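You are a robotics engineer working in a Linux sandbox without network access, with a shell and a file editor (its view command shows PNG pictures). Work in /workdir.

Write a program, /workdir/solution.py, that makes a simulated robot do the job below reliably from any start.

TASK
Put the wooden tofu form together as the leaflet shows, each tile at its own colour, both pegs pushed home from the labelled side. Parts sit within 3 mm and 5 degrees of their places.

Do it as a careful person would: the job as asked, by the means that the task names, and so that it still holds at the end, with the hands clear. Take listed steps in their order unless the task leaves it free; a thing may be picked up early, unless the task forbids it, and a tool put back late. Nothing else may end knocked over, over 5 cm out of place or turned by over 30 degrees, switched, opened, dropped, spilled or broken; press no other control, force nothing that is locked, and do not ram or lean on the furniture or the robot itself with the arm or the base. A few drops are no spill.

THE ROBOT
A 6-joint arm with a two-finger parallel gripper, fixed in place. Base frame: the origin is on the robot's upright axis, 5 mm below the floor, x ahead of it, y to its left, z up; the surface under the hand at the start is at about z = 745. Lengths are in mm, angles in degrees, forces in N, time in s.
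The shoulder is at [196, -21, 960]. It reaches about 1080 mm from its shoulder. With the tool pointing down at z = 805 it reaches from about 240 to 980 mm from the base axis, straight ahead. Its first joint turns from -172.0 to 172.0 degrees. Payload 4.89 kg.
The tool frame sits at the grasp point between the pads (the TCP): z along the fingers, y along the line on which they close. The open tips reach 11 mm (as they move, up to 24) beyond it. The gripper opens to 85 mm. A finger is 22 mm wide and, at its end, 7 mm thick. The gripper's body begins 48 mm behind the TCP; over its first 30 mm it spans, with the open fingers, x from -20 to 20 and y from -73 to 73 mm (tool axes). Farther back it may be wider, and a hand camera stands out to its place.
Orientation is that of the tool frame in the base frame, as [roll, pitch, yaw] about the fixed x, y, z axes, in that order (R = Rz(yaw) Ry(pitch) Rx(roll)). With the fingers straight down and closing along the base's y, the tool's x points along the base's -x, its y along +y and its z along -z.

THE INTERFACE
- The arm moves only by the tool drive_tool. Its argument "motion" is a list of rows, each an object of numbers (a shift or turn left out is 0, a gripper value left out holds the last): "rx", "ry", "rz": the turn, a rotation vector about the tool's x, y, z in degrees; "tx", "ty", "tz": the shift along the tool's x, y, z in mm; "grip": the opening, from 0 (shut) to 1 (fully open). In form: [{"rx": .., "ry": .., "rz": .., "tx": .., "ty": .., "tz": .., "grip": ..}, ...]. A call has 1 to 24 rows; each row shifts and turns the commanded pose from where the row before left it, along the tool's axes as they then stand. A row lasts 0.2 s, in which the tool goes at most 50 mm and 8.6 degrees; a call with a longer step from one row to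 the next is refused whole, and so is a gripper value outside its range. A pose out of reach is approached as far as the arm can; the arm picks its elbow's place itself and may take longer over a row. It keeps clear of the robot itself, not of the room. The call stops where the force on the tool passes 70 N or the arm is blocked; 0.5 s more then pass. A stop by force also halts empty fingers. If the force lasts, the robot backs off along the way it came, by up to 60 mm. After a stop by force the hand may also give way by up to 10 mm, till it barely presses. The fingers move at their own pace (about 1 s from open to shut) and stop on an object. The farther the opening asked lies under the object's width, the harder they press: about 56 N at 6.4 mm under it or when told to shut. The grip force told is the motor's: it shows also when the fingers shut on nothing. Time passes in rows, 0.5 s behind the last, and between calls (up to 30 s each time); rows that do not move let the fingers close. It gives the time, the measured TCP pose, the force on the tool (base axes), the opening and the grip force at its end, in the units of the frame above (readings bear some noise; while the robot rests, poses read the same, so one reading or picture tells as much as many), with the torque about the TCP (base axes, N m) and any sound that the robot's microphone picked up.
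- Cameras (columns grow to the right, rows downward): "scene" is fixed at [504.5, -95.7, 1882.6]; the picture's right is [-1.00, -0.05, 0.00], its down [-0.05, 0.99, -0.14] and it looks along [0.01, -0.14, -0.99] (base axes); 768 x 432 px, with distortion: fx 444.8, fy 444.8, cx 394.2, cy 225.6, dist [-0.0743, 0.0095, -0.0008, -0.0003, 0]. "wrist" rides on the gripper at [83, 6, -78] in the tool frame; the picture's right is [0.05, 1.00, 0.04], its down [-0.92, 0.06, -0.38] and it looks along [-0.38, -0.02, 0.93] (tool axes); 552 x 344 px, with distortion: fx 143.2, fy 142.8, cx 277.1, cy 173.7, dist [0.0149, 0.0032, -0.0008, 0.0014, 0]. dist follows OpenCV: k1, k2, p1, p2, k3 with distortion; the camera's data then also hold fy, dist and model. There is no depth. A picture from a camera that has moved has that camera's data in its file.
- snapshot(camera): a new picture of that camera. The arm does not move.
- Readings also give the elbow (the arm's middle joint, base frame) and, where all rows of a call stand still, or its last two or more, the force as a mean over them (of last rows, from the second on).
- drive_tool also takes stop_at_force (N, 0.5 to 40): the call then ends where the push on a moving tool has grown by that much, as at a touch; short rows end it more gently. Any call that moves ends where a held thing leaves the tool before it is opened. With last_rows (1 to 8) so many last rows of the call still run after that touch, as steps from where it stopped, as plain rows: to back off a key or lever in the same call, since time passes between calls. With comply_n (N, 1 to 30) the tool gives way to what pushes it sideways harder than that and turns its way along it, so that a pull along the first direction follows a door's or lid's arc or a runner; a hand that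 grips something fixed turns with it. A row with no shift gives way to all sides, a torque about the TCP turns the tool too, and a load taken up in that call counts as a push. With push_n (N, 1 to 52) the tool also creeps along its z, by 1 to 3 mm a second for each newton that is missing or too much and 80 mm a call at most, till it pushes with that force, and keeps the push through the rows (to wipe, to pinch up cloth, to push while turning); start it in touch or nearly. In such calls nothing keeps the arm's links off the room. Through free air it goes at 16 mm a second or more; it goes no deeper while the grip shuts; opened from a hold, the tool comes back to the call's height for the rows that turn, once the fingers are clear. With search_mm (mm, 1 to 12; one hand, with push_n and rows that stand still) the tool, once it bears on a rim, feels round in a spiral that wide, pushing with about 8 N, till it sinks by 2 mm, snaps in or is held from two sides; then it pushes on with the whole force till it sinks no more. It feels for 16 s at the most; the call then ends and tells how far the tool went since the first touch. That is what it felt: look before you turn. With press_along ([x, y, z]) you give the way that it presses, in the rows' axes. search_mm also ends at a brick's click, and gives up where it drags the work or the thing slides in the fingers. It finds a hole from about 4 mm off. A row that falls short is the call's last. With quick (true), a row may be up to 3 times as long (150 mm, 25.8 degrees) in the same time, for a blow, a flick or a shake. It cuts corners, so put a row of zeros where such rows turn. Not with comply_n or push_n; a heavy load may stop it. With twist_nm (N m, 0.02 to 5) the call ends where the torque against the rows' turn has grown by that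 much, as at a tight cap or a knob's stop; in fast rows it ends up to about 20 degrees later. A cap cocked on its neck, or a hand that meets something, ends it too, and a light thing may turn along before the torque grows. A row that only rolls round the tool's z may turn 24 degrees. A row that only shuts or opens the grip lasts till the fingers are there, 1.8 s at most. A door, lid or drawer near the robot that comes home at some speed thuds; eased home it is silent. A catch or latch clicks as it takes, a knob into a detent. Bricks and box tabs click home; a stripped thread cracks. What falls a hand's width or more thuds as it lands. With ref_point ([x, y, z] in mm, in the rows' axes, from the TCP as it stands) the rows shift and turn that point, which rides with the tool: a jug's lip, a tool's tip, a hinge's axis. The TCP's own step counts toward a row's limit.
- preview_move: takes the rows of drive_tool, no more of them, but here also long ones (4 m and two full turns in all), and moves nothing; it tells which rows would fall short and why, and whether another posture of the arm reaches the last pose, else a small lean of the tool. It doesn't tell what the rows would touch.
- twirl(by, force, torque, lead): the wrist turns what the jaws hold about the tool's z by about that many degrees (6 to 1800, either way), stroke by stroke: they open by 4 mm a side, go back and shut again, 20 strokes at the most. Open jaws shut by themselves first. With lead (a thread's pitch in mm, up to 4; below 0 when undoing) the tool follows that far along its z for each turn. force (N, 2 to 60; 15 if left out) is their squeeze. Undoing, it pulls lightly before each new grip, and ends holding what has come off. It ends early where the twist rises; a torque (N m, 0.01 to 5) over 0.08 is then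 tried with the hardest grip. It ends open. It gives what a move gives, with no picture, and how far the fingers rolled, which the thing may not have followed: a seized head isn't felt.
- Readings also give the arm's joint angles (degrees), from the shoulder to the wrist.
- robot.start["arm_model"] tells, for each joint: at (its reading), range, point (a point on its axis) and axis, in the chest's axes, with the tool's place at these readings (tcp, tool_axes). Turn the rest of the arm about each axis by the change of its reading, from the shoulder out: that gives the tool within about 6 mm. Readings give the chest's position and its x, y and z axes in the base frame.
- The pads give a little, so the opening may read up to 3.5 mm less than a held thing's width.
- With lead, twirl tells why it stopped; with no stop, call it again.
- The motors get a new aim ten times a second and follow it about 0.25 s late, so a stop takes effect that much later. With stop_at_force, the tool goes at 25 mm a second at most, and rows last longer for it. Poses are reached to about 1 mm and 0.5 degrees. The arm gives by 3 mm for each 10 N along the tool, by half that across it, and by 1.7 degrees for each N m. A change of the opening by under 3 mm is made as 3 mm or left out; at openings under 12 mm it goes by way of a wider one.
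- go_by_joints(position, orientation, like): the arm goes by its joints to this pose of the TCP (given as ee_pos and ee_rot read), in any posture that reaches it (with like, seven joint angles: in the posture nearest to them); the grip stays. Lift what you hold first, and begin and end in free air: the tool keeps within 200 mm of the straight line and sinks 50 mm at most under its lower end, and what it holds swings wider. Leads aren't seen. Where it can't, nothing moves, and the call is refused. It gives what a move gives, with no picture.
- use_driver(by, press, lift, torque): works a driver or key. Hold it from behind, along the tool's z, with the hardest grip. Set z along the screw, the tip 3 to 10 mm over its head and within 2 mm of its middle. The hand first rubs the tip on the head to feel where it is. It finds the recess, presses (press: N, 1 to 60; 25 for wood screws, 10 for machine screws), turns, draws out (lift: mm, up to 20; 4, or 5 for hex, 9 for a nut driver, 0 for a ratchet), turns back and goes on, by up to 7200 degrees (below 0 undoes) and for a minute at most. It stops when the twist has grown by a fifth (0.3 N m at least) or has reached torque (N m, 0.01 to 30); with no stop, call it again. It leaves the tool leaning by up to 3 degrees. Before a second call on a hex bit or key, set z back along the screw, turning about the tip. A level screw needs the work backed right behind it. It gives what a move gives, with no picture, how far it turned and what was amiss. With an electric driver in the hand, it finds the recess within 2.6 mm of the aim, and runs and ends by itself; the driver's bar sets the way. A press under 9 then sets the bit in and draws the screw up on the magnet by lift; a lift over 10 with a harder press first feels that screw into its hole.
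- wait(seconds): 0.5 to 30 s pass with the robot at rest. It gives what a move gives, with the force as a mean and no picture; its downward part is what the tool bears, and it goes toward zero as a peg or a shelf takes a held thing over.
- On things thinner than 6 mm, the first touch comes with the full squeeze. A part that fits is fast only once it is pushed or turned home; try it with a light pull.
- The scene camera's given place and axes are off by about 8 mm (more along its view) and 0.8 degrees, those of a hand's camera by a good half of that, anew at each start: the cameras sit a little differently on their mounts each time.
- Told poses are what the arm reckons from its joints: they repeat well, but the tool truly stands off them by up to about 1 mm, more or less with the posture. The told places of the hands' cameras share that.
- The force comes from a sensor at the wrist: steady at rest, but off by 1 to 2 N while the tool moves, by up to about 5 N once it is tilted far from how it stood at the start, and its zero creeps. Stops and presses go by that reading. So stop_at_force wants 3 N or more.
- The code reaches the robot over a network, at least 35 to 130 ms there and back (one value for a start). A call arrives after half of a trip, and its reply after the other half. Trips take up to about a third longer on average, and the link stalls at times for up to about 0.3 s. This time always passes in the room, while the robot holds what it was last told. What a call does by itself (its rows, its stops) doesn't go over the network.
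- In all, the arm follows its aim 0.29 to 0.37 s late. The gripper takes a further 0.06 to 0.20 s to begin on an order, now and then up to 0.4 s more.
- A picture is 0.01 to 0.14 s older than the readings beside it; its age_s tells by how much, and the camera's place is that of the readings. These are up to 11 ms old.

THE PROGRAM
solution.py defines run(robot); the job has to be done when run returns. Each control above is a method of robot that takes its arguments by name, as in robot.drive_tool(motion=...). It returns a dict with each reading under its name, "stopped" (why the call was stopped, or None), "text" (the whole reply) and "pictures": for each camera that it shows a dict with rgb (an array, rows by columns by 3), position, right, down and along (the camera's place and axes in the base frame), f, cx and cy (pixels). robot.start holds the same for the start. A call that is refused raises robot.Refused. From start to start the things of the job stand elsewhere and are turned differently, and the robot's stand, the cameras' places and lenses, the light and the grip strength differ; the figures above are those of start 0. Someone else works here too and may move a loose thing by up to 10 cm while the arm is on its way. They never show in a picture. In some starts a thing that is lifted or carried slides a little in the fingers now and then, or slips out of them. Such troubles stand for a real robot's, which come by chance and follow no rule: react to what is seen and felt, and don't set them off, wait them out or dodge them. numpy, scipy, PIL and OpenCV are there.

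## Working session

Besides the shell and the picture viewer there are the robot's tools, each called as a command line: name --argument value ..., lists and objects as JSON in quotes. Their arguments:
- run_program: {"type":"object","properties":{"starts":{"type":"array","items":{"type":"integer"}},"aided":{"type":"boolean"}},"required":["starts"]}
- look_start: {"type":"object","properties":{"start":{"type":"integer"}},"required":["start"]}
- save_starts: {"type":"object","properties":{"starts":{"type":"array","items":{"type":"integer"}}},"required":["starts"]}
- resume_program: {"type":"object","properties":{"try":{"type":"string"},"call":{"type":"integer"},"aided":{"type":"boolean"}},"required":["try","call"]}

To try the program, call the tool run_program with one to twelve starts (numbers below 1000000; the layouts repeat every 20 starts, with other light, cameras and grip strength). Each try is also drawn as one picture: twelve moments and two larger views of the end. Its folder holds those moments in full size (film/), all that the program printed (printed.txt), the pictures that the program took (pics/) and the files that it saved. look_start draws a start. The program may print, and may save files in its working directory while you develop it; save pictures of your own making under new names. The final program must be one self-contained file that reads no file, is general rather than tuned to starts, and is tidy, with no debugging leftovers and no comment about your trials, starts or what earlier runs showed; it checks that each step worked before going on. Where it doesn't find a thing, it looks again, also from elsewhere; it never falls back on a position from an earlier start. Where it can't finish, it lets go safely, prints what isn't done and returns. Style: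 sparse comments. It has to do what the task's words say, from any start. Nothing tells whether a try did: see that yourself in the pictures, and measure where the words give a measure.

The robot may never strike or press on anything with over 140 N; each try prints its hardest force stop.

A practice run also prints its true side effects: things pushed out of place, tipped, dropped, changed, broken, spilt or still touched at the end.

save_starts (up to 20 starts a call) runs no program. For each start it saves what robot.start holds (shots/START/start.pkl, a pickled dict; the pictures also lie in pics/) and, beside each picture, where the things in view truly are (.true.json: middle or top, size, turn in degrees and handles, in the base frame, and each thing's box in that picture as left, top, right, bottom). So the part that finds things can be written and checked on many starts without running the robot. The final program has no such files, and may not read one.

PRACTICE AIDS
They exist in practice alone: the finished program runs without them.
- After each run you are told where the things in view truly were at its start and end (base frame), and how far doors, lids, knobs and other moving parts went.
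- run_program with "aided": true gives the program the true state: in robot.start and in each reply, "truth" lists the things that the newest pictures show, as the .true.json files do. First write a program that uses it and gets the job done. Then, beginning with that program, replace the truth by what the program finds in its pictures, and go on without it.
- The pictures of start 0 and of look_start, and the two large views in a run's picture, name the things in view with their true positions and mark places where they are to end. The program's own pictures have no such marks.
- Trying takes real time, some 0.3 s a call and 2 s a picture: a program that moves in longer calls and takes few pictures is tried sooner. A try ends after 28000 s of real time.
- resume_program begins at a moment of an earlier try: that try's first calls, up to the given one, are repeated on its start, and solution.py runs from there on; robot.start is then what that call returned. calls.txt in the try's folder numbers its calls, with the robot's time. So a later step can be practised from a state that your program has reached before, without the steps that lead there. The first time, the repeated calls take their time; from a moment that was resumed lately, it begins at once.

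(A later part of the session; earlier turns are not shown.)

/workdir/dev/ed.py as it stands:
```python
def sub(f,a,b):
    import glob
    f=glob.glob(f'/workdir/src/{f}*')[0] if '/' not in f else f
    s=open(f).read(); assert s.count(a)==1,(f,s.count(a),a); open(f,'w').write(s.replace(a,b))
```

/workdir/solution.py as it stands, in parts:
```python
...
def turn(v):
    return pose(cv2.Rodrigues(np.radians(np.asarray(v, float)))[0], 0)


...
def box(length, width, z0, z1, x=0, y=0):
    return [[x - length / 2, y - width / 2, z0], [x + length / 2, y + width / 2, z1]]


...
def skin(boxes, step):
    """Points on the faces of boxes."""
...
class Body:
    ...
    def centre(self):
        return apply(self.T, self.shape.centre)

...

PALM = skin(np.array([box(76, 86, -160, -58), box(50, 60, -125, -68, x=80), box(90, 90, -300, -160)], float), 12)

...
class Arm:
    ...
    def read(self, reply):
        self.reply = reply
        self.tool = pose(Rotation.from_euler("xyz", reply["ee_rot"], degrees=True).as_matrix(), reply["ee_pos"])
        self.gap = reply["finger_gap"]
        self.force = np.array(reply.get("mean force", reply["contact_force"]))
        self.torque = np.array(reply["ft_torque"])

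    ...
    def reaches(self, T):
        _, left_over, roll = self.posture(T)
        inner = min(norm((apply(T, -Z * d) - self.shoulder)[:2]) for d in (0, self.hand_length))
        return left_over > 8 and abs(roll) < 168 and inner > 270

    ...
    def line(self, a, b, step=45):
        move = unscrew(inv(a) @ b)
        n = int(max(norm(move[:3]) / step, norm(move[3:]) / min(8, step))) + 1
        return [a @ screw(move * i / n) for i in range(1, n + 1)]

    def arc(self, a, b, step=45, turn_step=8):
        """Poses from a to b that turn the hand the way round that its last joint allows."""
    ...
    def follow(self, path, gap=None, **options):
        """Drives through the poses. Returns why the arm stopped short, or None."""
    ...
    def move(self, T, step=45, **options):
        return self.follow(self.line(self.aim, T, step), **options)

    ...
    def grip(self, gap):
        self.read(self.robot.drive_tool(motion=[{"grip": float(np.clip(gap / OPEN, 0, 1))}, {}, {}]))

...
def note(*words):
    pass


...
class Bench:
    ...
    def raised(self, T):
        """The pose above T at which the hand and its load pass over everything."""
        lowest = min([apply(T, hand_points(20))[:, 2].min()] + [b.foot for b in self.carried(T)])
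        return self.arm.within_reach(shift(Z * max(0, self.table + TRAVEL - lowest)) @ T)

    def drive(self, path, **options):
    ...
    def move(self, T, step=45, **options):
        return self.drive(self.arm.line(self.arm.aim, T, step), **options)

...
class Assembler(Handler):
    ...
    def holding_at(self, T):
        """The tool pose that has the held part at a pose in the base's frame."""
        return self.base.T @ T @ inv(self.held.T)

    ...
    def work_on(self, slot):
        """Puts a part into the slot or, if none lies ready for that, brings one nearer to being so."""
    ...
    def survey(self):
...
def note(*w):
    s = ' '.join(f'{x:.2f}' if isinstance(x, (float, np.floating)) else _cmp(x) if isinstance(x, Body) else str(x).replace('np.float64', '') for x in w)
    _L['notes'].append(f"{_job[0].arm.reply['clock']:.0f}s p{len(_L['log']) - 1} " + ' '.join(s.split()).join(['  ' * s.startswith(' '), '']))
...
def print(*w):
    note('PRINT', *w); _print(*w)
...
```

```bash
cd /workdir && cat src/a_geom.py src/c_vision.py
```

```text
"""Assembles the wooden tofu form: sides, tiles, cross boards, press blocks, bar, pegs.

Lengths are in mm and angles in degrees. Poses are 4 x 4 matrices.
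"""
import collections
import functools
import itertools

import cv2
import numpy as np
from numpy.linalg import inv, norm
from scipy.spatial.transform import Rotation

# ---------------------------------------------------------------- geometry

X, Y, Z = np.eye(3)
DOWN = np.diag([-1.0, 1.0, -1.0, 1.0])


def pose(axes, place):
    T = np.eye(4)
    T[:3, :3], T[:3, 3] = axes, place
    return T


def shift(v):
    return pose(np.eye(3), v)


def turn(v):
    return pose(cv2.Rodrigues(np.radians(np.asarray(v, float)))[0], 0)


def screw(v):
    return shift(v[:3]) @ turn(v[3:6])


def unscrew(T):
    return np.r_[T[:3, 3], Rotation.from_matrix(T[:3, :3]).as_rotvec(degrees=True)]


def apply(T, points):
    return np.asarray(points) @ T[:3, :3].T + T[:3, 3]


def unit(v):
    return v / np.maximum(norm(v, axis=-1, keepdims=True), 1e-9)


def heading(v):
    return np.degrees(np.arctan2(v[1], v[0]))


def angle(a, b):
    return np.degrees(np.arctan2(norm(np.cross(a, b)), a @ b))


def wrap(a, period=360):
    return (a + period / 2) % period - period / 2


def swing(a, b):
    """The shortest rotation vector that takes direction a to direction b."""
    return unit(np.cross(a, b)) * angle(a, b)


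def about(point, T):
    return shift(point) @ T @ shift(-np.asarray(point))


def box(length, width, z0, z1, x=0, y=0):
    return [[x - length / 2, y - width / 2, z0], [x + length / 2, y + width / 2, z1]]


def corners(boxes):
    return np.array([c for b in boxes for c in itertools.product(*np.transpose(b))])


def skin(boxes, step):
    """Points on the faces of boxes."""
    found = []
    for lo, hi in boxes:
        lines = [np.linspace(a, b, int((b - a) / step) + 2) for a, b in zip(lo, hi)]
        grid = np.stack(np.meshgrid(*lines), -1).reshape(-1, 3)
        found.append(grid[((grid == lo) | (grid == hi)).any(1)])
    return np.concatenate(found)


def box_distance(points, boxes):
    """Signed distance from each point to the nearest box."""
    d = np.maximum(boxes[:, 0] - points[:, None], points[:, None] - boxes[:, 1])
    return (norm(np.maximum(d, 0), axis=2) + np.minimum(d.max(2), 0)).min(1)


def first_hit(eye, points, boxes):
    """Where the rays from the eye through the points first meet a box; 1 is at the point."""
    d = points - eye
    d = 1 / np.where(abs(d) < 1e-9, 1e-9, d)
    near, far = 0.0, np.inf
    for k in range(3):
        a = np.outer(d[:, k], boxes[:, 0, k] + 0.05 - eye[k])
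        b = np.outer(d[:, k], boxes[:, 1, k] - 0.05 - eye[k])
        near, far = np.maximum(near, np.minimum(a, b)), np.minimum(far, np.maximum(a, b))
    return np.where(near < far, near, np.inf).min(1)


# ---------------------------------------------------------------- vision

FLAT = np.array([30, 30, 6, 0.05, 0.05, 20])
LOOSE = np.array([30, 30, 10, 20, 20, 20])


def ramp(x, zero, one):
    return np.clip((x - zero) / (one - zero), 0, 1)


def told_pose(data):
    axes = np.transpose([data["right"], data["down"], data["along"]])
    return pose(Rotation.from_matrix(axes).as_matrix(), data["position"])


def sample(image, pixels, method=cv2.INTER_LINEAR):
    pixels = np.asarray(pixels, np.float32)
    values = cv2.remap(image, pixels.reshape(len(pixels), -1, 2), None, method)
    return values.reshape(pixels.shape[:-1] + image.shape[2:])


def disc(radius):
    return cv2.getStructuringElement(cv2.MORPH_ELLIPSE, (2 * int(radius) + 1,) * 2)


class Lens:
    """What is learnt about a camera: how it truly sits on its mount, and how it shows the colours."""

    def __init__(self):
        self.fix = np.eye(4)
        self.white = np.ones(3, np.float32)
        self.hue = {"red": 0.0, "dark": 18.0, "light": 32.0, "yellow": 50.0}

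    def balance(self, image):
        hue, sat, val = cv2.split(cv2.cvtColor(image / self.white, cv2.COLOR_RGB2HSV))
        return (hue + 90) % 360 - 90, sat, val

    def learn(self, views):
        pixels = np.concatenate([cv2.blur(v.image, (3, 3))[::2, ::2].reshape(-1, 3) for v in views])
        grey = pixels[pixels.min(1) > 0.62 * pixels.max(1)]
        self.white = np.median(grey[grey.sum(1) > 0.75 * np.percentile(grey.sum(1), 97)], 0)
        hue, sat, val = self.balance(pixels[None])
        typical = {"red": (abs(hue) < 14) & (sat > 0.62) & (val > 0.8),
                   "dark": (abs(hue - 16) < 12) & (sat > 0.42) & (abs(val - 0.6) < 0.15),
                   "light": (abs(hue - 34) < 11) & (abs(sat - 0.47) < 0.11) & (val > 0.85) & (pixels.max(1) < 248),
                   "yellow": (abs(hue - 51) < 10) & (sat > 0.63) & (val > 1.1)}
        self.hue.update({name: float(np.median(hue[m])) for name, m in typical.items() if m.sum() > 40})
        for view in views:
            view.masks = None

    def classify(self, image):
        hue, sat, val = self.balance(cv2.GaussianBlur(image, (0, 0), 0.7))
        red, dark, light, yellow = (self.hue[k] for k in ("red", "dark", "light", "yellow"))
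        chroma = sat * val
        warm = ramp(sat, 0.12, 0.34) * ramp(chroma, 0.04, 0.1) * (abs(hue - 20) < 55)
        is_red = ramp((dark - hue) / max(dark - red, 8) + (chroma - 0.45) * (chroma > 0.3), 0.35, 0.75)
        is_red *= ramp(chroma, 0.12, 0.24)
        is_yellow = ramp((hue - light) / max(yellow - light, 8) + 2 * (sat - 0.6) * (sat > 0.45), 0.4, 0.8)
        pale = (hue - dark) / max(light - dark, 8)
        is_light = np.maximum(ramp(pale + 0.9 * (val - 0.6), 0.3, 0.7), ramp(val, 0.75, 0.92))
        light_in_shade = 0.55 * ramp(pale + 0.3 * ramp(val, 0.55, 0.25), 0.35, 0.7)
        wood = warm * (1 - is_red) * (1 - is_yellow)
        ground = np.clip(cv2.dilate(cv2.blur(val * (1 - warm), (9, 9)), np.ones((61, 61))), 0.6, 1.1)
        return {"warm": warm, "wood": wood, "red": warm * is_red, "yellow": warm * is_yellow,
                "light": wood * np.maximum(is_light, light_in_shade), "dark": wood * (1 - is_light),
                "green": ramp(sat, 0.12, 0.34) * ramp(chroma, 0.04, 0.1) * (abs(hue - 128) < 42),
                "blue": ramp(sat, 0.08, 0.2) * ramp(chroma, 0.04, 0.08) * (abs(hue - 208) < 35),
                "black": ramp(val / ground, 0.75, 0.4) * ramp(chroma, 0.14, 0.08),
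                "bare": ramp(sat, 0.2, 0.12) * ramp(val, 0.45, 0.6)}


class View:
    """A picture, with the camera's pose and (for the hand camera) the tool's."""

    def __init__(self, data, lens, tool=None, gap=None):
        self.data, self.lens, self.tool, self.gap = data, lens, tool, gap
        self.image = data["rgb"].astype(np.float32)
        self.told = told_pose(data)
        self.focal = np.array([data["f"], data.get("fy", data["f"])])
        self.size = np.array(self.image.shape[1::-1])
        self.masks = None
        self.fingers = None if tool is None else finger_boxes(gap) + np.array([[-1.5, 0.2, -1], [1.5, -0.2, 0]])

    def from_hand(self):
        """The same picture with the tool's frame for the world."""
        twin = View(self.data, self.lens, np.eye(4), self.gap)
        twin.told, twin.masks = inv(self.tool) @ self.told, self.masks
        return twin

    @property
    def T(self):
        return self.told @ self.lens.fix

    def mask(self, colour):
        self.masks = self.masks or self.lens.classify(self.image)
        return self.masks[colour]

    def project(self, points):
        q = apply(inv(self.T), points)
        x, y = np.moveaxis(q[..., :2] / np.maximum(q[..., 2:], 1e-2), -1, 0).clip(-3, 3)
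        k1, k2, p1, p2, k3 = self.data.get("dist", np.zeros(5))
        r = np.minimum(x * x + y * y, 1.2 * ((self.size / 2 / self.focal) ** 2).sum())
        radial = 1 + r * (k1 + r * (k2 + r * k3))
        bent = [x * radial + 2 * p1 * x * y + p2 * (r + 2 * x * x), y * radial + 2 * p2 * x * y + p1 * (r + 2 * y * y)]
        return np.stack(bent, -1) * self.focal + [self.data["cx"], self.data["cy"]]

    def shows(self, points, bodies=()):
        pixels = self.project(points)
        seen = ((pixels > 4) & (pixels < self.size - 5)).all(1)
        screens = [(b.T, b.shape.boxes) for b in bodies] + ([] if self.tool is None else [(self.tool, self.fingers)])
        eye = self.T[:3, 3]
        for T, boxes in screens:
            back = inv(T)
            seen[seen] = first_hit(apply(back, eye), apply(back, points[seen]), boxes) >= 1
        return seen


class Trace:
    """The edge points of a body that a view shows. Outline points blend where its own colour lies behind."""

    def __init__(self, view, body, others, outline, resting):
        shape = body.shape
        eye = apply(inv(body.T), view.T[:3, 3])
        outward = shape.one + shape.other
        facing = [((eye - shape.points) * n).sum(1) > 0 for n in (shape.one, shape.other)]
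        keep = facing[0] | facing[1]
        if outline:
            keep = shape.convex & (facing[0] != facing[1])
            keep[keep] = first_hit(eye, (shape.sharp + outward)[keep], shape.boxes) == np.inf
            keep |= shape.painted
        elif resting:
            keep &= apply(body.T, shape.sharp)[:, 2] > body.foot + 1.5
        self.wanted = keep.sum()
        keep[keep] = view.shows(apply(body.T, (shape.sharp + 0.1 * outward)[keep]), [body, *others])
        self.view, self.index = view, np.flatnonzero(keep)
        self.update(body)
        if outline:
            beside = apply(body.T, np.r_[(shape.sharp + outward)[keep], (shape.sharp - 2 * outward)[keep]])
            hits = [first_hit(apply(inv(b.T), view.T[:3, 3]), apply(inv(b.T), beside), b.shape.boxes) for b in others]
            behind = np.argmin([np.full(len(beside), np.inf)] + hits, 0).reshape(2, -1)
            self.blends = np.array([False] + [b.colour == body.colour for b in others])[behind].any(0)
            self.alone = ~behind.any(0)
        elif len(self.index):
            # Edges that lie close together in the picture blur into one.
            across, along = self.normal @ self.pixels.T, self.tangent @ self.pixels.T
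            edge = shape.edge[self.index]
            close = (abs(across - np.diag(across)[:, None]) < 2.8) & (abs(along - np.diag(along)[:, None]) < 2.5)
            self.index = self.index[~(close & (edge != edge[:, None]) & (abs(self.normal @ self.normal.T) > 0.7)).any(1)]
            self.update(body)

    def update(self, body):
        shape, i = body.shape, self.index
        places = apply(body.T, shape.points[i] + [0 * shape.along[i], shape.along[i], shape.one[i] + shape.other[i]])
        self.points = places[0]
        self.pixels, ahead, outside = self.view.project(places)
        self.tangent = unit(ahead - self.pixels)
        self.normal = self.tangent @ [[0, 1], [-1, 0]]
        self.normal *= np.where(((outside - self.pixels) * self.normal).sum(1) < 0, -1, 1)[:, None]

    def profile(self, image, offsets, method):
        line = self.pixels[:, None] + self.normal[:, None] * offsets[:, None]
        return sum(sample(image, line + s * self.tangent[:, None], method) for s in (-1, 0, 1)) / 3

    def measure(self, reach, colour=None):
        """Offset in pixels and strength of the nearest edge: of the colour's patch, or of any kind."""
        if colour:
            offsets = np.arange(-reach - 3, reach + 3.1)
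            values = self.profile(self.view.mask(colour), offsets, cv2.INTER_LINEAR)
            slope = (values[:, :-4] + values[:, 1:-3] - values[:, 3:-1] - values[:, 4:]) / 1.6 * ~self.blends[:, None]
            offsets, step = offsets[3:-3], 1.0
        else:
            offsets = np.arange(-reach - 1, reach + 1.1, 0.5)
            values = self.profile(self.view.image, offsets, cv2.INTER_CUBIC)
            slope = norm(values[:, 2:] - values[:, :-2], axis=2) / (0.13 * self.view.lens.white.mean())
            offsets, step = offsets[2:-2], 0.5
        before, peak, after = slope[:, :-2], slope[:, 1:-1], slope[:, 2:]
        merit = ((peak >= before) & (peak > after) & (peak > 0.22)) * np.sqrt(abs(peak)) * np.exp(-(offsets / reach) ** 2)
        best = np.arange(len(merit)), merit.argmax(1)
        before, peak, after = before[best], peak[best], after[best]
        fine = np.clip(0.5 * (before - after) / np.minimum(before - 2 * peak + after, -1e-6), -0.5, 0.5)
        return offsets[best[1]] + step * fine, np.minimum(peak, 1) * (merit[best] > 0)

    def gradient(self):
        """How the points' pixels move along their normals as the points move in the world."""
        T = self.view.T
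        q = apply(inv(T), self.points)
        n = self.normal * self.view.focal / q[:, 2:]
        return np.c_[n, -(n * q[:, :2]).sum(1) / q[:, 2]] @ T[:3, :3].T


def neighbours(body, bodies, margin=90):
    room = norm(body.shape.size) / 2 + margin
    return [b for b in bodies if b is not body and norm(b.centre - body.centre) < room + norm(b.shape.size) / 2]


def fit(body, views, spread, others=(), coarse=(), fine=(3, 2, 2), calibrate=False, resting=True, pivot=None):
    """Moves a body till its edges lie on those in the views; spread is how far each of six ways may go.

    coarse and fine list search widths in pixels, for the colour's outline and for all edges.
    With calibrate, the kit's scale and the camera's place on its mount are fitted too.
    """
    start, lens = body, views[0].lens
    pivot = body.centre if pivot is None else pivot
    others = neighbours(body, others)
    stiff = np.diag(np.r_[spread, [5, 5, 5, 0.5, 0.5, 0.5, 0.05] if calibrate else []] ** -2.0)
    state = np.r_[np.zeros(6), np.r_[unscrew(lens.fix), 0] if calibrate else []]
    for reach, colour in [(r, body.colour) for r in coarse] + [(r, None) for r in fine]:
        rows, errors, weights = [], [], []
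        for view in views:
            trace = Trace(view, body, others, colour is not None, resting)
            if len(trace.index) < 4:
                continue
            error, strength = trace.measure(reach, colour)
            g = trace.gradient()
            columns = [g, np.radians(np.cross(trace.points - pivot - state[:3], g))]
            if calibrate:
                axes, eye = view.T[:3, :3], view.T[:3, 3]
                columns += [-g @ axes, -np.radians(np.cross(trace.points - eye, g)) @ axes,
                            (g * (trace.points - body.T[:3, 3])).sum(1, keepdims=True)]
            rows.append(np.hstack(columns))
            errors.append(error)
            _, edge, points = np.unique(body.shape.edge[trace.index], return_inverse=True, return_counts=True)
            weights.append(strength ** 2 * (0.6 if colour else 3) / (1 + points[edge] / 12))
        if not rows:
            continue
        rows, errors, weights = map(np.concatenate, (rows, errors, weights))
        step = np.zeros(len(state))
        for width in (0.6, 0.35, 0.2, 0.2):
            weighted = rows.T * weights / (1 + ((errors - rows @ step) / (width * reach)) ** 2) ** 1.5
            step = np.linalg.solve(weighted @ rows + stiff, weighted @ errors - stiff @ state)
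        state = state + step
        body = start.at(about(pivot, screw(state)) @ start.T)
        if calibrate:
            lens.fix = screw(state[6:12])
            body.shape = Shape(body.kind, start.shape.scale * (1 + state[12]))
    body = body.at(body.T)
    body.score = match(body, views, others)
    return body


def match(body, views, others=()):
    """The share of a body's outline that the views bear out, in colour and edge."""
    good = count = wanted = 0
    for view in views:
        trace = Trace(view, body, others, True, True)
        wanted += trace.wanted
        if len(trace.index):
            error, strength = trace.measure(2.5)
            own, wood = (trace.profile(view.mask(c), np.array([-2.5, -1.5]), cv2.INTER_LINEAR).max(1)
                         for c in (body.colour, "wood"))
            inside = np.where(trace.alone & (body.colour in ("light", "dark")), wood, own)
            borne = ramp(inside, 0.2, 0.6) * ramp(strength, 0.2, 0.45) * ramp(abs(error), 1.8, 0.8)
            shade = sample(view.mask("black"), trace.pixels - trace.normal) * (body.colour != "black")
            good += borne[~trace.blends].sum()
            count += np.where(trace.blends, 0.2 - 0.17 * borne, 1 - 0.7 * shade * (1 - borne)).sum()
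    return good / max(count, 0.12 * wanted, 8)


def agreement(body, views, others=(), resting=True):
    """How exactly all edges of a body lie on edges in the views, with each direction given its say."""
    good, count = np.zeros(3), np.zeros(3)
    for view in views:
        trace = Trace(view, body, neighbours(body, others), False, resting)
        if len(trace.index):
            error, strength = trace.measure(2)
            direction = abs(body.shape.along[trace.index]).argmax(1)
            good += np.bincount(direction, ramp(strength, 0.1, 0.5) * ramp(abs(error), 1.2, 0.3), 3)
            count += np.bincount(direction, minlength=3)
    say = count / (count + 20)
    return (good / np.maximum(count, 1)) @ say / max(say.sum(), 0.5)


def in_sight(body, views, others):
    """The share of a body's outline that the views can show."""
    traces = [Trace(view, body, neighbours(body, others), True, True) for view in views]
    return sum(len(t.index) for t in traces) / max(sum(t.wanted for t in traces), 1)


def best_views(point, views, count, others=()):
    near = point + np.r_[np.eye(3), -np.eye(3)[:2]] * 20

    def merit(view):
        ray = view.T[:3, 3] - point
        return view.shows(near, others).mean() ** 2 * ray[2] / norm(ray) ** 2

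    return [v for v in sorted(views, key=merit, reverse=True)[:count] if merit(v) > 0]


class Plan:
    """A map from above of a square patch, on which the views agree about colours at a height."""

    def __init__(self, views, centre, half, cell=2.0):
        self.views, self.cell = views, cell
        self.count = int(2 * half / cell / 8 + 1) * 8
        self.origin = np.asarray(centre[:2]) - self.count * cell / 2
        self.layers = {}

    def layer(self, colour, z):
        key = colour, round(z)
        if key not in self.layers:
            line = (np.arange(self.count // 4) * 4 + 1.5) * self.cell
            x, y = np.meshgrid(line + self.origin[0], line + self.origin[1])
            grid = np.stack([x, y, np.full_like(x, z)], -1)
            total, weights = 0.0, 1e-9
            for view in self.views:
                ray = view.T[:3, 3] - grid
                seen = view.shows(grid.reshape(-1, 3)).reshape(x.shape)
                weight = cv2.erode(seen.astype(np.float32), None) * ramp(unit(ray)[..., 2], 0.5, 0.85)
                weight, pixels = (cv2.resize(a.astype(np.float32), None, fx=4, fy=4) for a in (weight, view.project(grid)))
                total, weights = total + weight * sample(view.mask(colour), pixels), weights + weight
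            self.layers[key] = (total / weights).astype(np.float32)
        return self.layers[key]

    def guesses(self, body, floor, count, known=()):
        """Likely poses of a body that rests at a height on the face that it has downward now."""
        body = body.at(shift(np.r_[-body.centre[:2], floor - body.foot]) @ body.T)
        level = body.levelled().T
        boxes = np.sort(apply(level, body.shape.solids), 1)
        heights = [boxes[0, 1, 2] - 1] if body.kind == "base" else np.unique(boxes[:2, 1, 2].round() - 1)
        lo, hi = boxes.min((0, 1)) - 12, boxes.max((0, 1)) + 12
        x, y = (a.ravel() for a in np.meshgrid(np.arange(lo[0], hi[0], 1.1), np.arange(lo[1], hi[1], 1.1)))
        pad = int(norm(hi[:2] - lo[:2]) / self.cell)
        boxes = np.sort(apply(level, body.shape.boxes), 1)
        layers, probes = [], []
        for number, z in enumerate(heights):
            layer = ramp(self.layer(body.colour, z), 0.42, 0.88)
            if body.colour == "black":
                layer = layer - cv2.morphologyEx(layer, cv2.MORPH_OPEN, disc(17 / self.cell))
            layers.append(np.pad(layer, pad))
            cut = boxes[(boxes[:, 0, 2] < z) & (boxes[:, 1, 2] >= z)][..., :2]
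            depth = box_distance(np.c_[x, y], cut)
            for sign, where in ((1, depth < -1.5), (-1, abs(depth - 2.5 * self.cell) < self.cell)):
                chosen = np.random.default_rng(0).choice(np.flatnonzero(where), 90)
                probes += [(x[i], y[i], number, sign / 90 / len(heights)) for i in chosen]
        layers, probes = np.array(layers), np.array(probes)
        stride = 2 if body.shape.size[0] > 150 else 1
        cells = np.argwhere(layers[0, ::stride, ::stride] > 0.5) * stride
        places = np.c_[self.origin + (cells[:, ::-1] - pad) * self.cell, np.full(len(cells), heights[0] - 2)]
        free = cv2.erode(layers[0], np.ones((int(min(hi[:2] - lo[:2]) / self.cell) + 2,) * 2))[tuple(cells.T)] < 0.5
        for other in known:
            free[free] = box_distance(apply(inv(other.T), places[free]), other.shape.solids) > 1
        cells, places = cells[free], places[free, :2]
        if not len(cells):
            return []
        flat = cells @ [layers.shape[2], 1]
        period = PERIOD[body.kind] if body.up[2] else 360
        yaws = np.arange(0, period, min(7.5, 300 * self.cell / body.shape.size.max()))
        scores = []
        for yaw in yaws:
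            u, v = (probes[:, :2] @ turn(Z * yaw)[:2, :2].T / self.cell).round().astype(int).T
            offsets = probes[:, 2].astype(int) * layers[0].size + v * layers.shape[2] + u
            scores.append(layers.ravel()[flat[:, None] + offsets] @ probes[:, 3].astype(np.float32))
        score, yaw = np.max(scores, 0), yaws[np.argmax(scores, 0)]
        found = []
        while len(found) < count and score.max() > 0.25:
            i = score.argmax()
            found.append(body.at(shift(np.r_[places[i], 0]) @ turn(Z * yaw[i]) @ body.T))
            found[-1].score = score[i]
            local = (places - places[i]) @ turn(Z * yaw[i])[:2, :2]
            score[(abs(local) < (hi - lo)[:2] / 2 - 8).all(1)] = 0
        return found


def refine(guess, views, others=(), coarse=(8, 5, 3)):
    """Fits a resting part, lying flat if that does as well as lying askew."""
    views = best_views(guess.centre, views, 4, neighbours(guess, others))
    if not views:
        return guess.at(guess.T)
    askew = fit(guess, views, LOOSE, others, coarse)
    flat = fit((askew if askew.tilt < 6 else guess).levelled(), views, FLAT, others, coarse[1:])
    for body in (flat, askew):
        body.merit = body.score + agreement(body, views, others) + 0.06 * (body.up[2] == 1)
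    return flat if flat.merit > askew.merit - (0.15 if askew.tilt < 3.5 else 0.01) else askew


def refine_any_way(guess, views, others):
    """A peg looks much alike on its four long faces, so each of them is tried."""
    first = refine(guess, views, others)
    rolls = (90, 180, 270) if guess.kind == "peg" and first.score > 0.45 else ()
    return max([first] + [refine(first.turned(Y * roll), views, others) for roll in rolls], key=lambda b: b.merit)


def overlaps(body, others):
    outer = apply(body.T, body.shape.skin[::3])
    tests = (outer, 3, 0.03), (outer * 0.8 + body.centre * 0.2, 0, 0.2)
    return any((box_distance(apply(inv(b.T), points), b.shape.boxes) < -depth).mean() > share
               for b in neighbours(body, others, 0) for points, depth, share in tests)


FALLS = {"side": [X * 90, X * 180], "cross": [X * 90, X * 180], "bar": [X * 90], "tile": [X * 90],
         "block": [X * 90, X * 113], "peg": [Y * 90, Y * -90, X * 90]}


def detect(plan, model, floors, count, known, fallen, least):
    """Up to count parts like the model, upright or (if fallen) on any face."""
    faces = [np.zeros(3)] + (FALLS[model.kind] if fallen else [])
    fits = []
    for face in faces:
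        guesses = [g for z in floors for g in plan.guesses(model.at(turn(face)), z, count + 4, known)]
        for guess in sorted(guesses, key=lambda g: -g.score)[:3 * count + 7]:
            sure = [b for b in fits if b.score > 0.9 and not fallen]
            if len(sure) < count and not overlaps(guess, sure):
                fits.append(refine_any_way(guess, plan.views, [*known, *sure]))
    found = []
    for body in sorted(fits, key=lambda b: -b.merit):
        height, points = body.foot - floors[0], apply(body.T, body.shape.skin)
        borne = height > -5 and (height < 22 or any(b.distance(points) < 6 for b in known))
        if body.score > least and borne and not overlaps(body, [*known, *found]):
            found.append(body)
    return found[:count]


def label_colours(base, views):
    """For each cell, how much of each tile colour its label shows."""
    points = apply(base.T, np.array([[x, -63, 26.2] for x in CELLS]) * base.shape.scale)
    seen = [view.shows(points, [base]) for view in views]
    total = sum(np.array([sample(v.mask(c), v.project(points)) * s for c in TILE_COLOURS]) for v, s in zip(views, seen))
    return (total / np.maximum(np.sum(seen, 0), 1)).T


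def detect_base(views, centre, half, table, scales):
    """The best fit of the base, with its labels on its -y side, or None."""
    plan = Plan(views, centre, half, cell=4.0)
    guesses = [g for s in scales for g in plan.guesses(Body(Shape("base", s), np.eye(4)), table, 2)]
    fits = []
    for guess in sorted(guesses, key=lambda g: -g.score)[:3]:
        near = best_views(guess.centre, views, 4)
        if near:
            base = fit(guess, near, FLAT * [1, 1, 3, 1, 1, 1], coarse=(12, 8, 5, 3), fine=())
            base.T = max((base.T, base.T @ turn(Z * 180)), key=lambda T: label_colours(base.at(T), near).sum())
            base.score += guess.score + label_colours(base, near).max(1).mean()
            fits.append(base)
    return max(fits, key=lambda b: b.score, default=None)


def relief(tile, view):
    """The darkness of a tile's upper face along the lines where a cross, ring or diamond would show its walls."""
    x, y = np.meshgrid(*[np.arange(-21, 21.1, 0.5)] * 2)
    points = apply(tile.T, np.stack([x, y, np.full_like(x, 12)], -1) * tile.shape.scale)
    face = np.log(sample(view.image, view.project(points), cv2.INTER_CUBIC).sum(2).clip(1))
    smooth = cv2.GaussianBlur(cv2.medianBlur(face[::3, ::3].copy(), 5), (0, 0), 0.5)
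    dark = cv2.resize(smooth, None, fx=3, fy=3)[1:-1, 1:-1] - face
    dark -= cv2.GaussianBlur(dark, (0, 0), 4)
    toward = unit(apply(inv(tile.T), view.T[:3, 3])[:2])
    sums = []
    for level in (np.minimum(abs(x), abs(y)), np.hypot(x, y), (abs(x) + abs(y)) / 2 ** 0.5):
        dy, dx = np.gradient(level, 0.5)
        lines = np.exp(-((level - np.arange(1, 17, 0.4)[:, None, None]) / 0.7) ** 2)
        for sign in (1, -1):
            walls = lines * np.maximum(sign * (dx * toward[0] + dy * toward[1]), 0)
            sums.append((walls * dark).sum((1, 2)) / norm(walls, axis=(1, 2)))
    return np.array(sums)


def standout(values):
    """The largest value, in standard deviations of the bulk."""
    return values.max() / (1.48 * np.median(abs(values)) + 1e-9)


class Ground:
    """The table top: where the trays lie, and how much bare room there is round a point."""

    def __init__(self, plan, table, scale):
        self.origin, self.cell = plan.origin, plan.cell
        blue = (plan.layer("blue", table + TRAY * scale) > 0.5).astype(np.float32)
        trays = cv2.morphologyEx(cv2.morphologyEx(blue, cv2.MORPH_OPEN, disc(2)), cv2.MORPH_CLOSE, disc(20))
        self.heights = (table + TRAY * scale * trays).astype(np.float32)
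        bare = (plan.layer("bare", table) > 0.75) & (trays == 0)
        self.rooms = cv2.distanceTransform(bare.astype(np.uint8), cv2.DIST_L2, 5) * self.cell

    def room(self, points):
        return sample(self.rooms, (points[:, :2] - self.origin) / self.cell)

    def clearance(self, points):
        return (points[:, 2] - sample(self.heights, (points[:, :2] - self.origin) / self.cell)).min()
```

```bash
cd /workdir && cat dev/ed.py dev/build.sh && cat > tmp/e.py <<'E'
exec(open('dev/ed.py').read())
sub('b','''PALM = skin(np.array([box(76, 86, -160, -58), box(50, 60, -125, -68, x=80), box(90, 90, -300, -160)], float), 12)''',
'''PALM = skin(np.array([box(76, 86, -160, -58), box(114, 56, -160, -83), box(50, 60, -125, -68, x=80),
                      box(90, 90, -300, -160)], float), 12)''')
E
python3 tmp/e.py; cat > dev/stress.py <<'E'

_P = {"tile": 1.0}; _POTHER = 0.25
_rng = [None]; _dropped = set()
_insert = Assembler.insert
def _ins(self, slot, goal):
    arm = self.arm
    if _rng[0] is None: _rng[0] = np.random.default_rng(int(abs(self.base.centre[0]) * 1000))
    r = _rng[0]
    if id(slot) not in _dropped:
        _dropped.add(id(slot))
        if r.random() < _P.get(slot.part.kind, _POTHER):
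            tip = r.choice([0, 1]) * r.uniform(-50, 50)
            here, there = self.raised(arm.aim), self.raised(self.holding_at(goal))
            path = arm.line(arm.aim, here, 25) + arm.arc(here, there, 35) + [there]
            k = r.integers(3, len(path))
            tipped = [self.raised(T @ turn(Y * tip)) for T in path[k:k + 3]]
            if not all(arm.reaches(T) for T in tipped): tipped = path[k:k + 3]
            self.drive(path[:k])
            self.move(tipped[0])
            note('DROP', k, len(path), tip)
            arm.follow(tipped, gap=self.width + 6)
            arm.grip(0)
            self.drive([arm.aim])
    return _insert(self, slot, goal)
Assembler.insert = _ins
def _asm(self):
    self.survey()
    for slot in self.slots:
        tries = 0
        while tries < 14 and not slot.filled:
            tries += 1
            try:
                self.work_on(slot)
            except (Setback, self.arm.robot.Refused) as why:
                note(f"PRINT {slot.name}: {why}")
                tries += 6 * isinstance(why, Missing)
        if not slot.filled:
            print('FAILED', slot.name)
            if slot.part.kind != 'tile': return
Assembler.assemble = _asm
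E
sh dev/build.sh dev && cat dev/stress.py >> solution.py && python3 -c "import solution"
```

```text
def sub(f,a,b):
    import glob
    f=glob.glob(f'/workdir/src/{f}*')[0] if '/' not in f else f
    s=open(f).read(); assert s.count(a)==1,(f,s.count(a),a); open(f,'w').write(s.replace(a,b))
cd /workdir; cat src/*.py > solution.py; [ "$1" = dev ] && cat dev/hook.py >> solution.py; python3 -c "import solution"; rm -rf __pycache__
```

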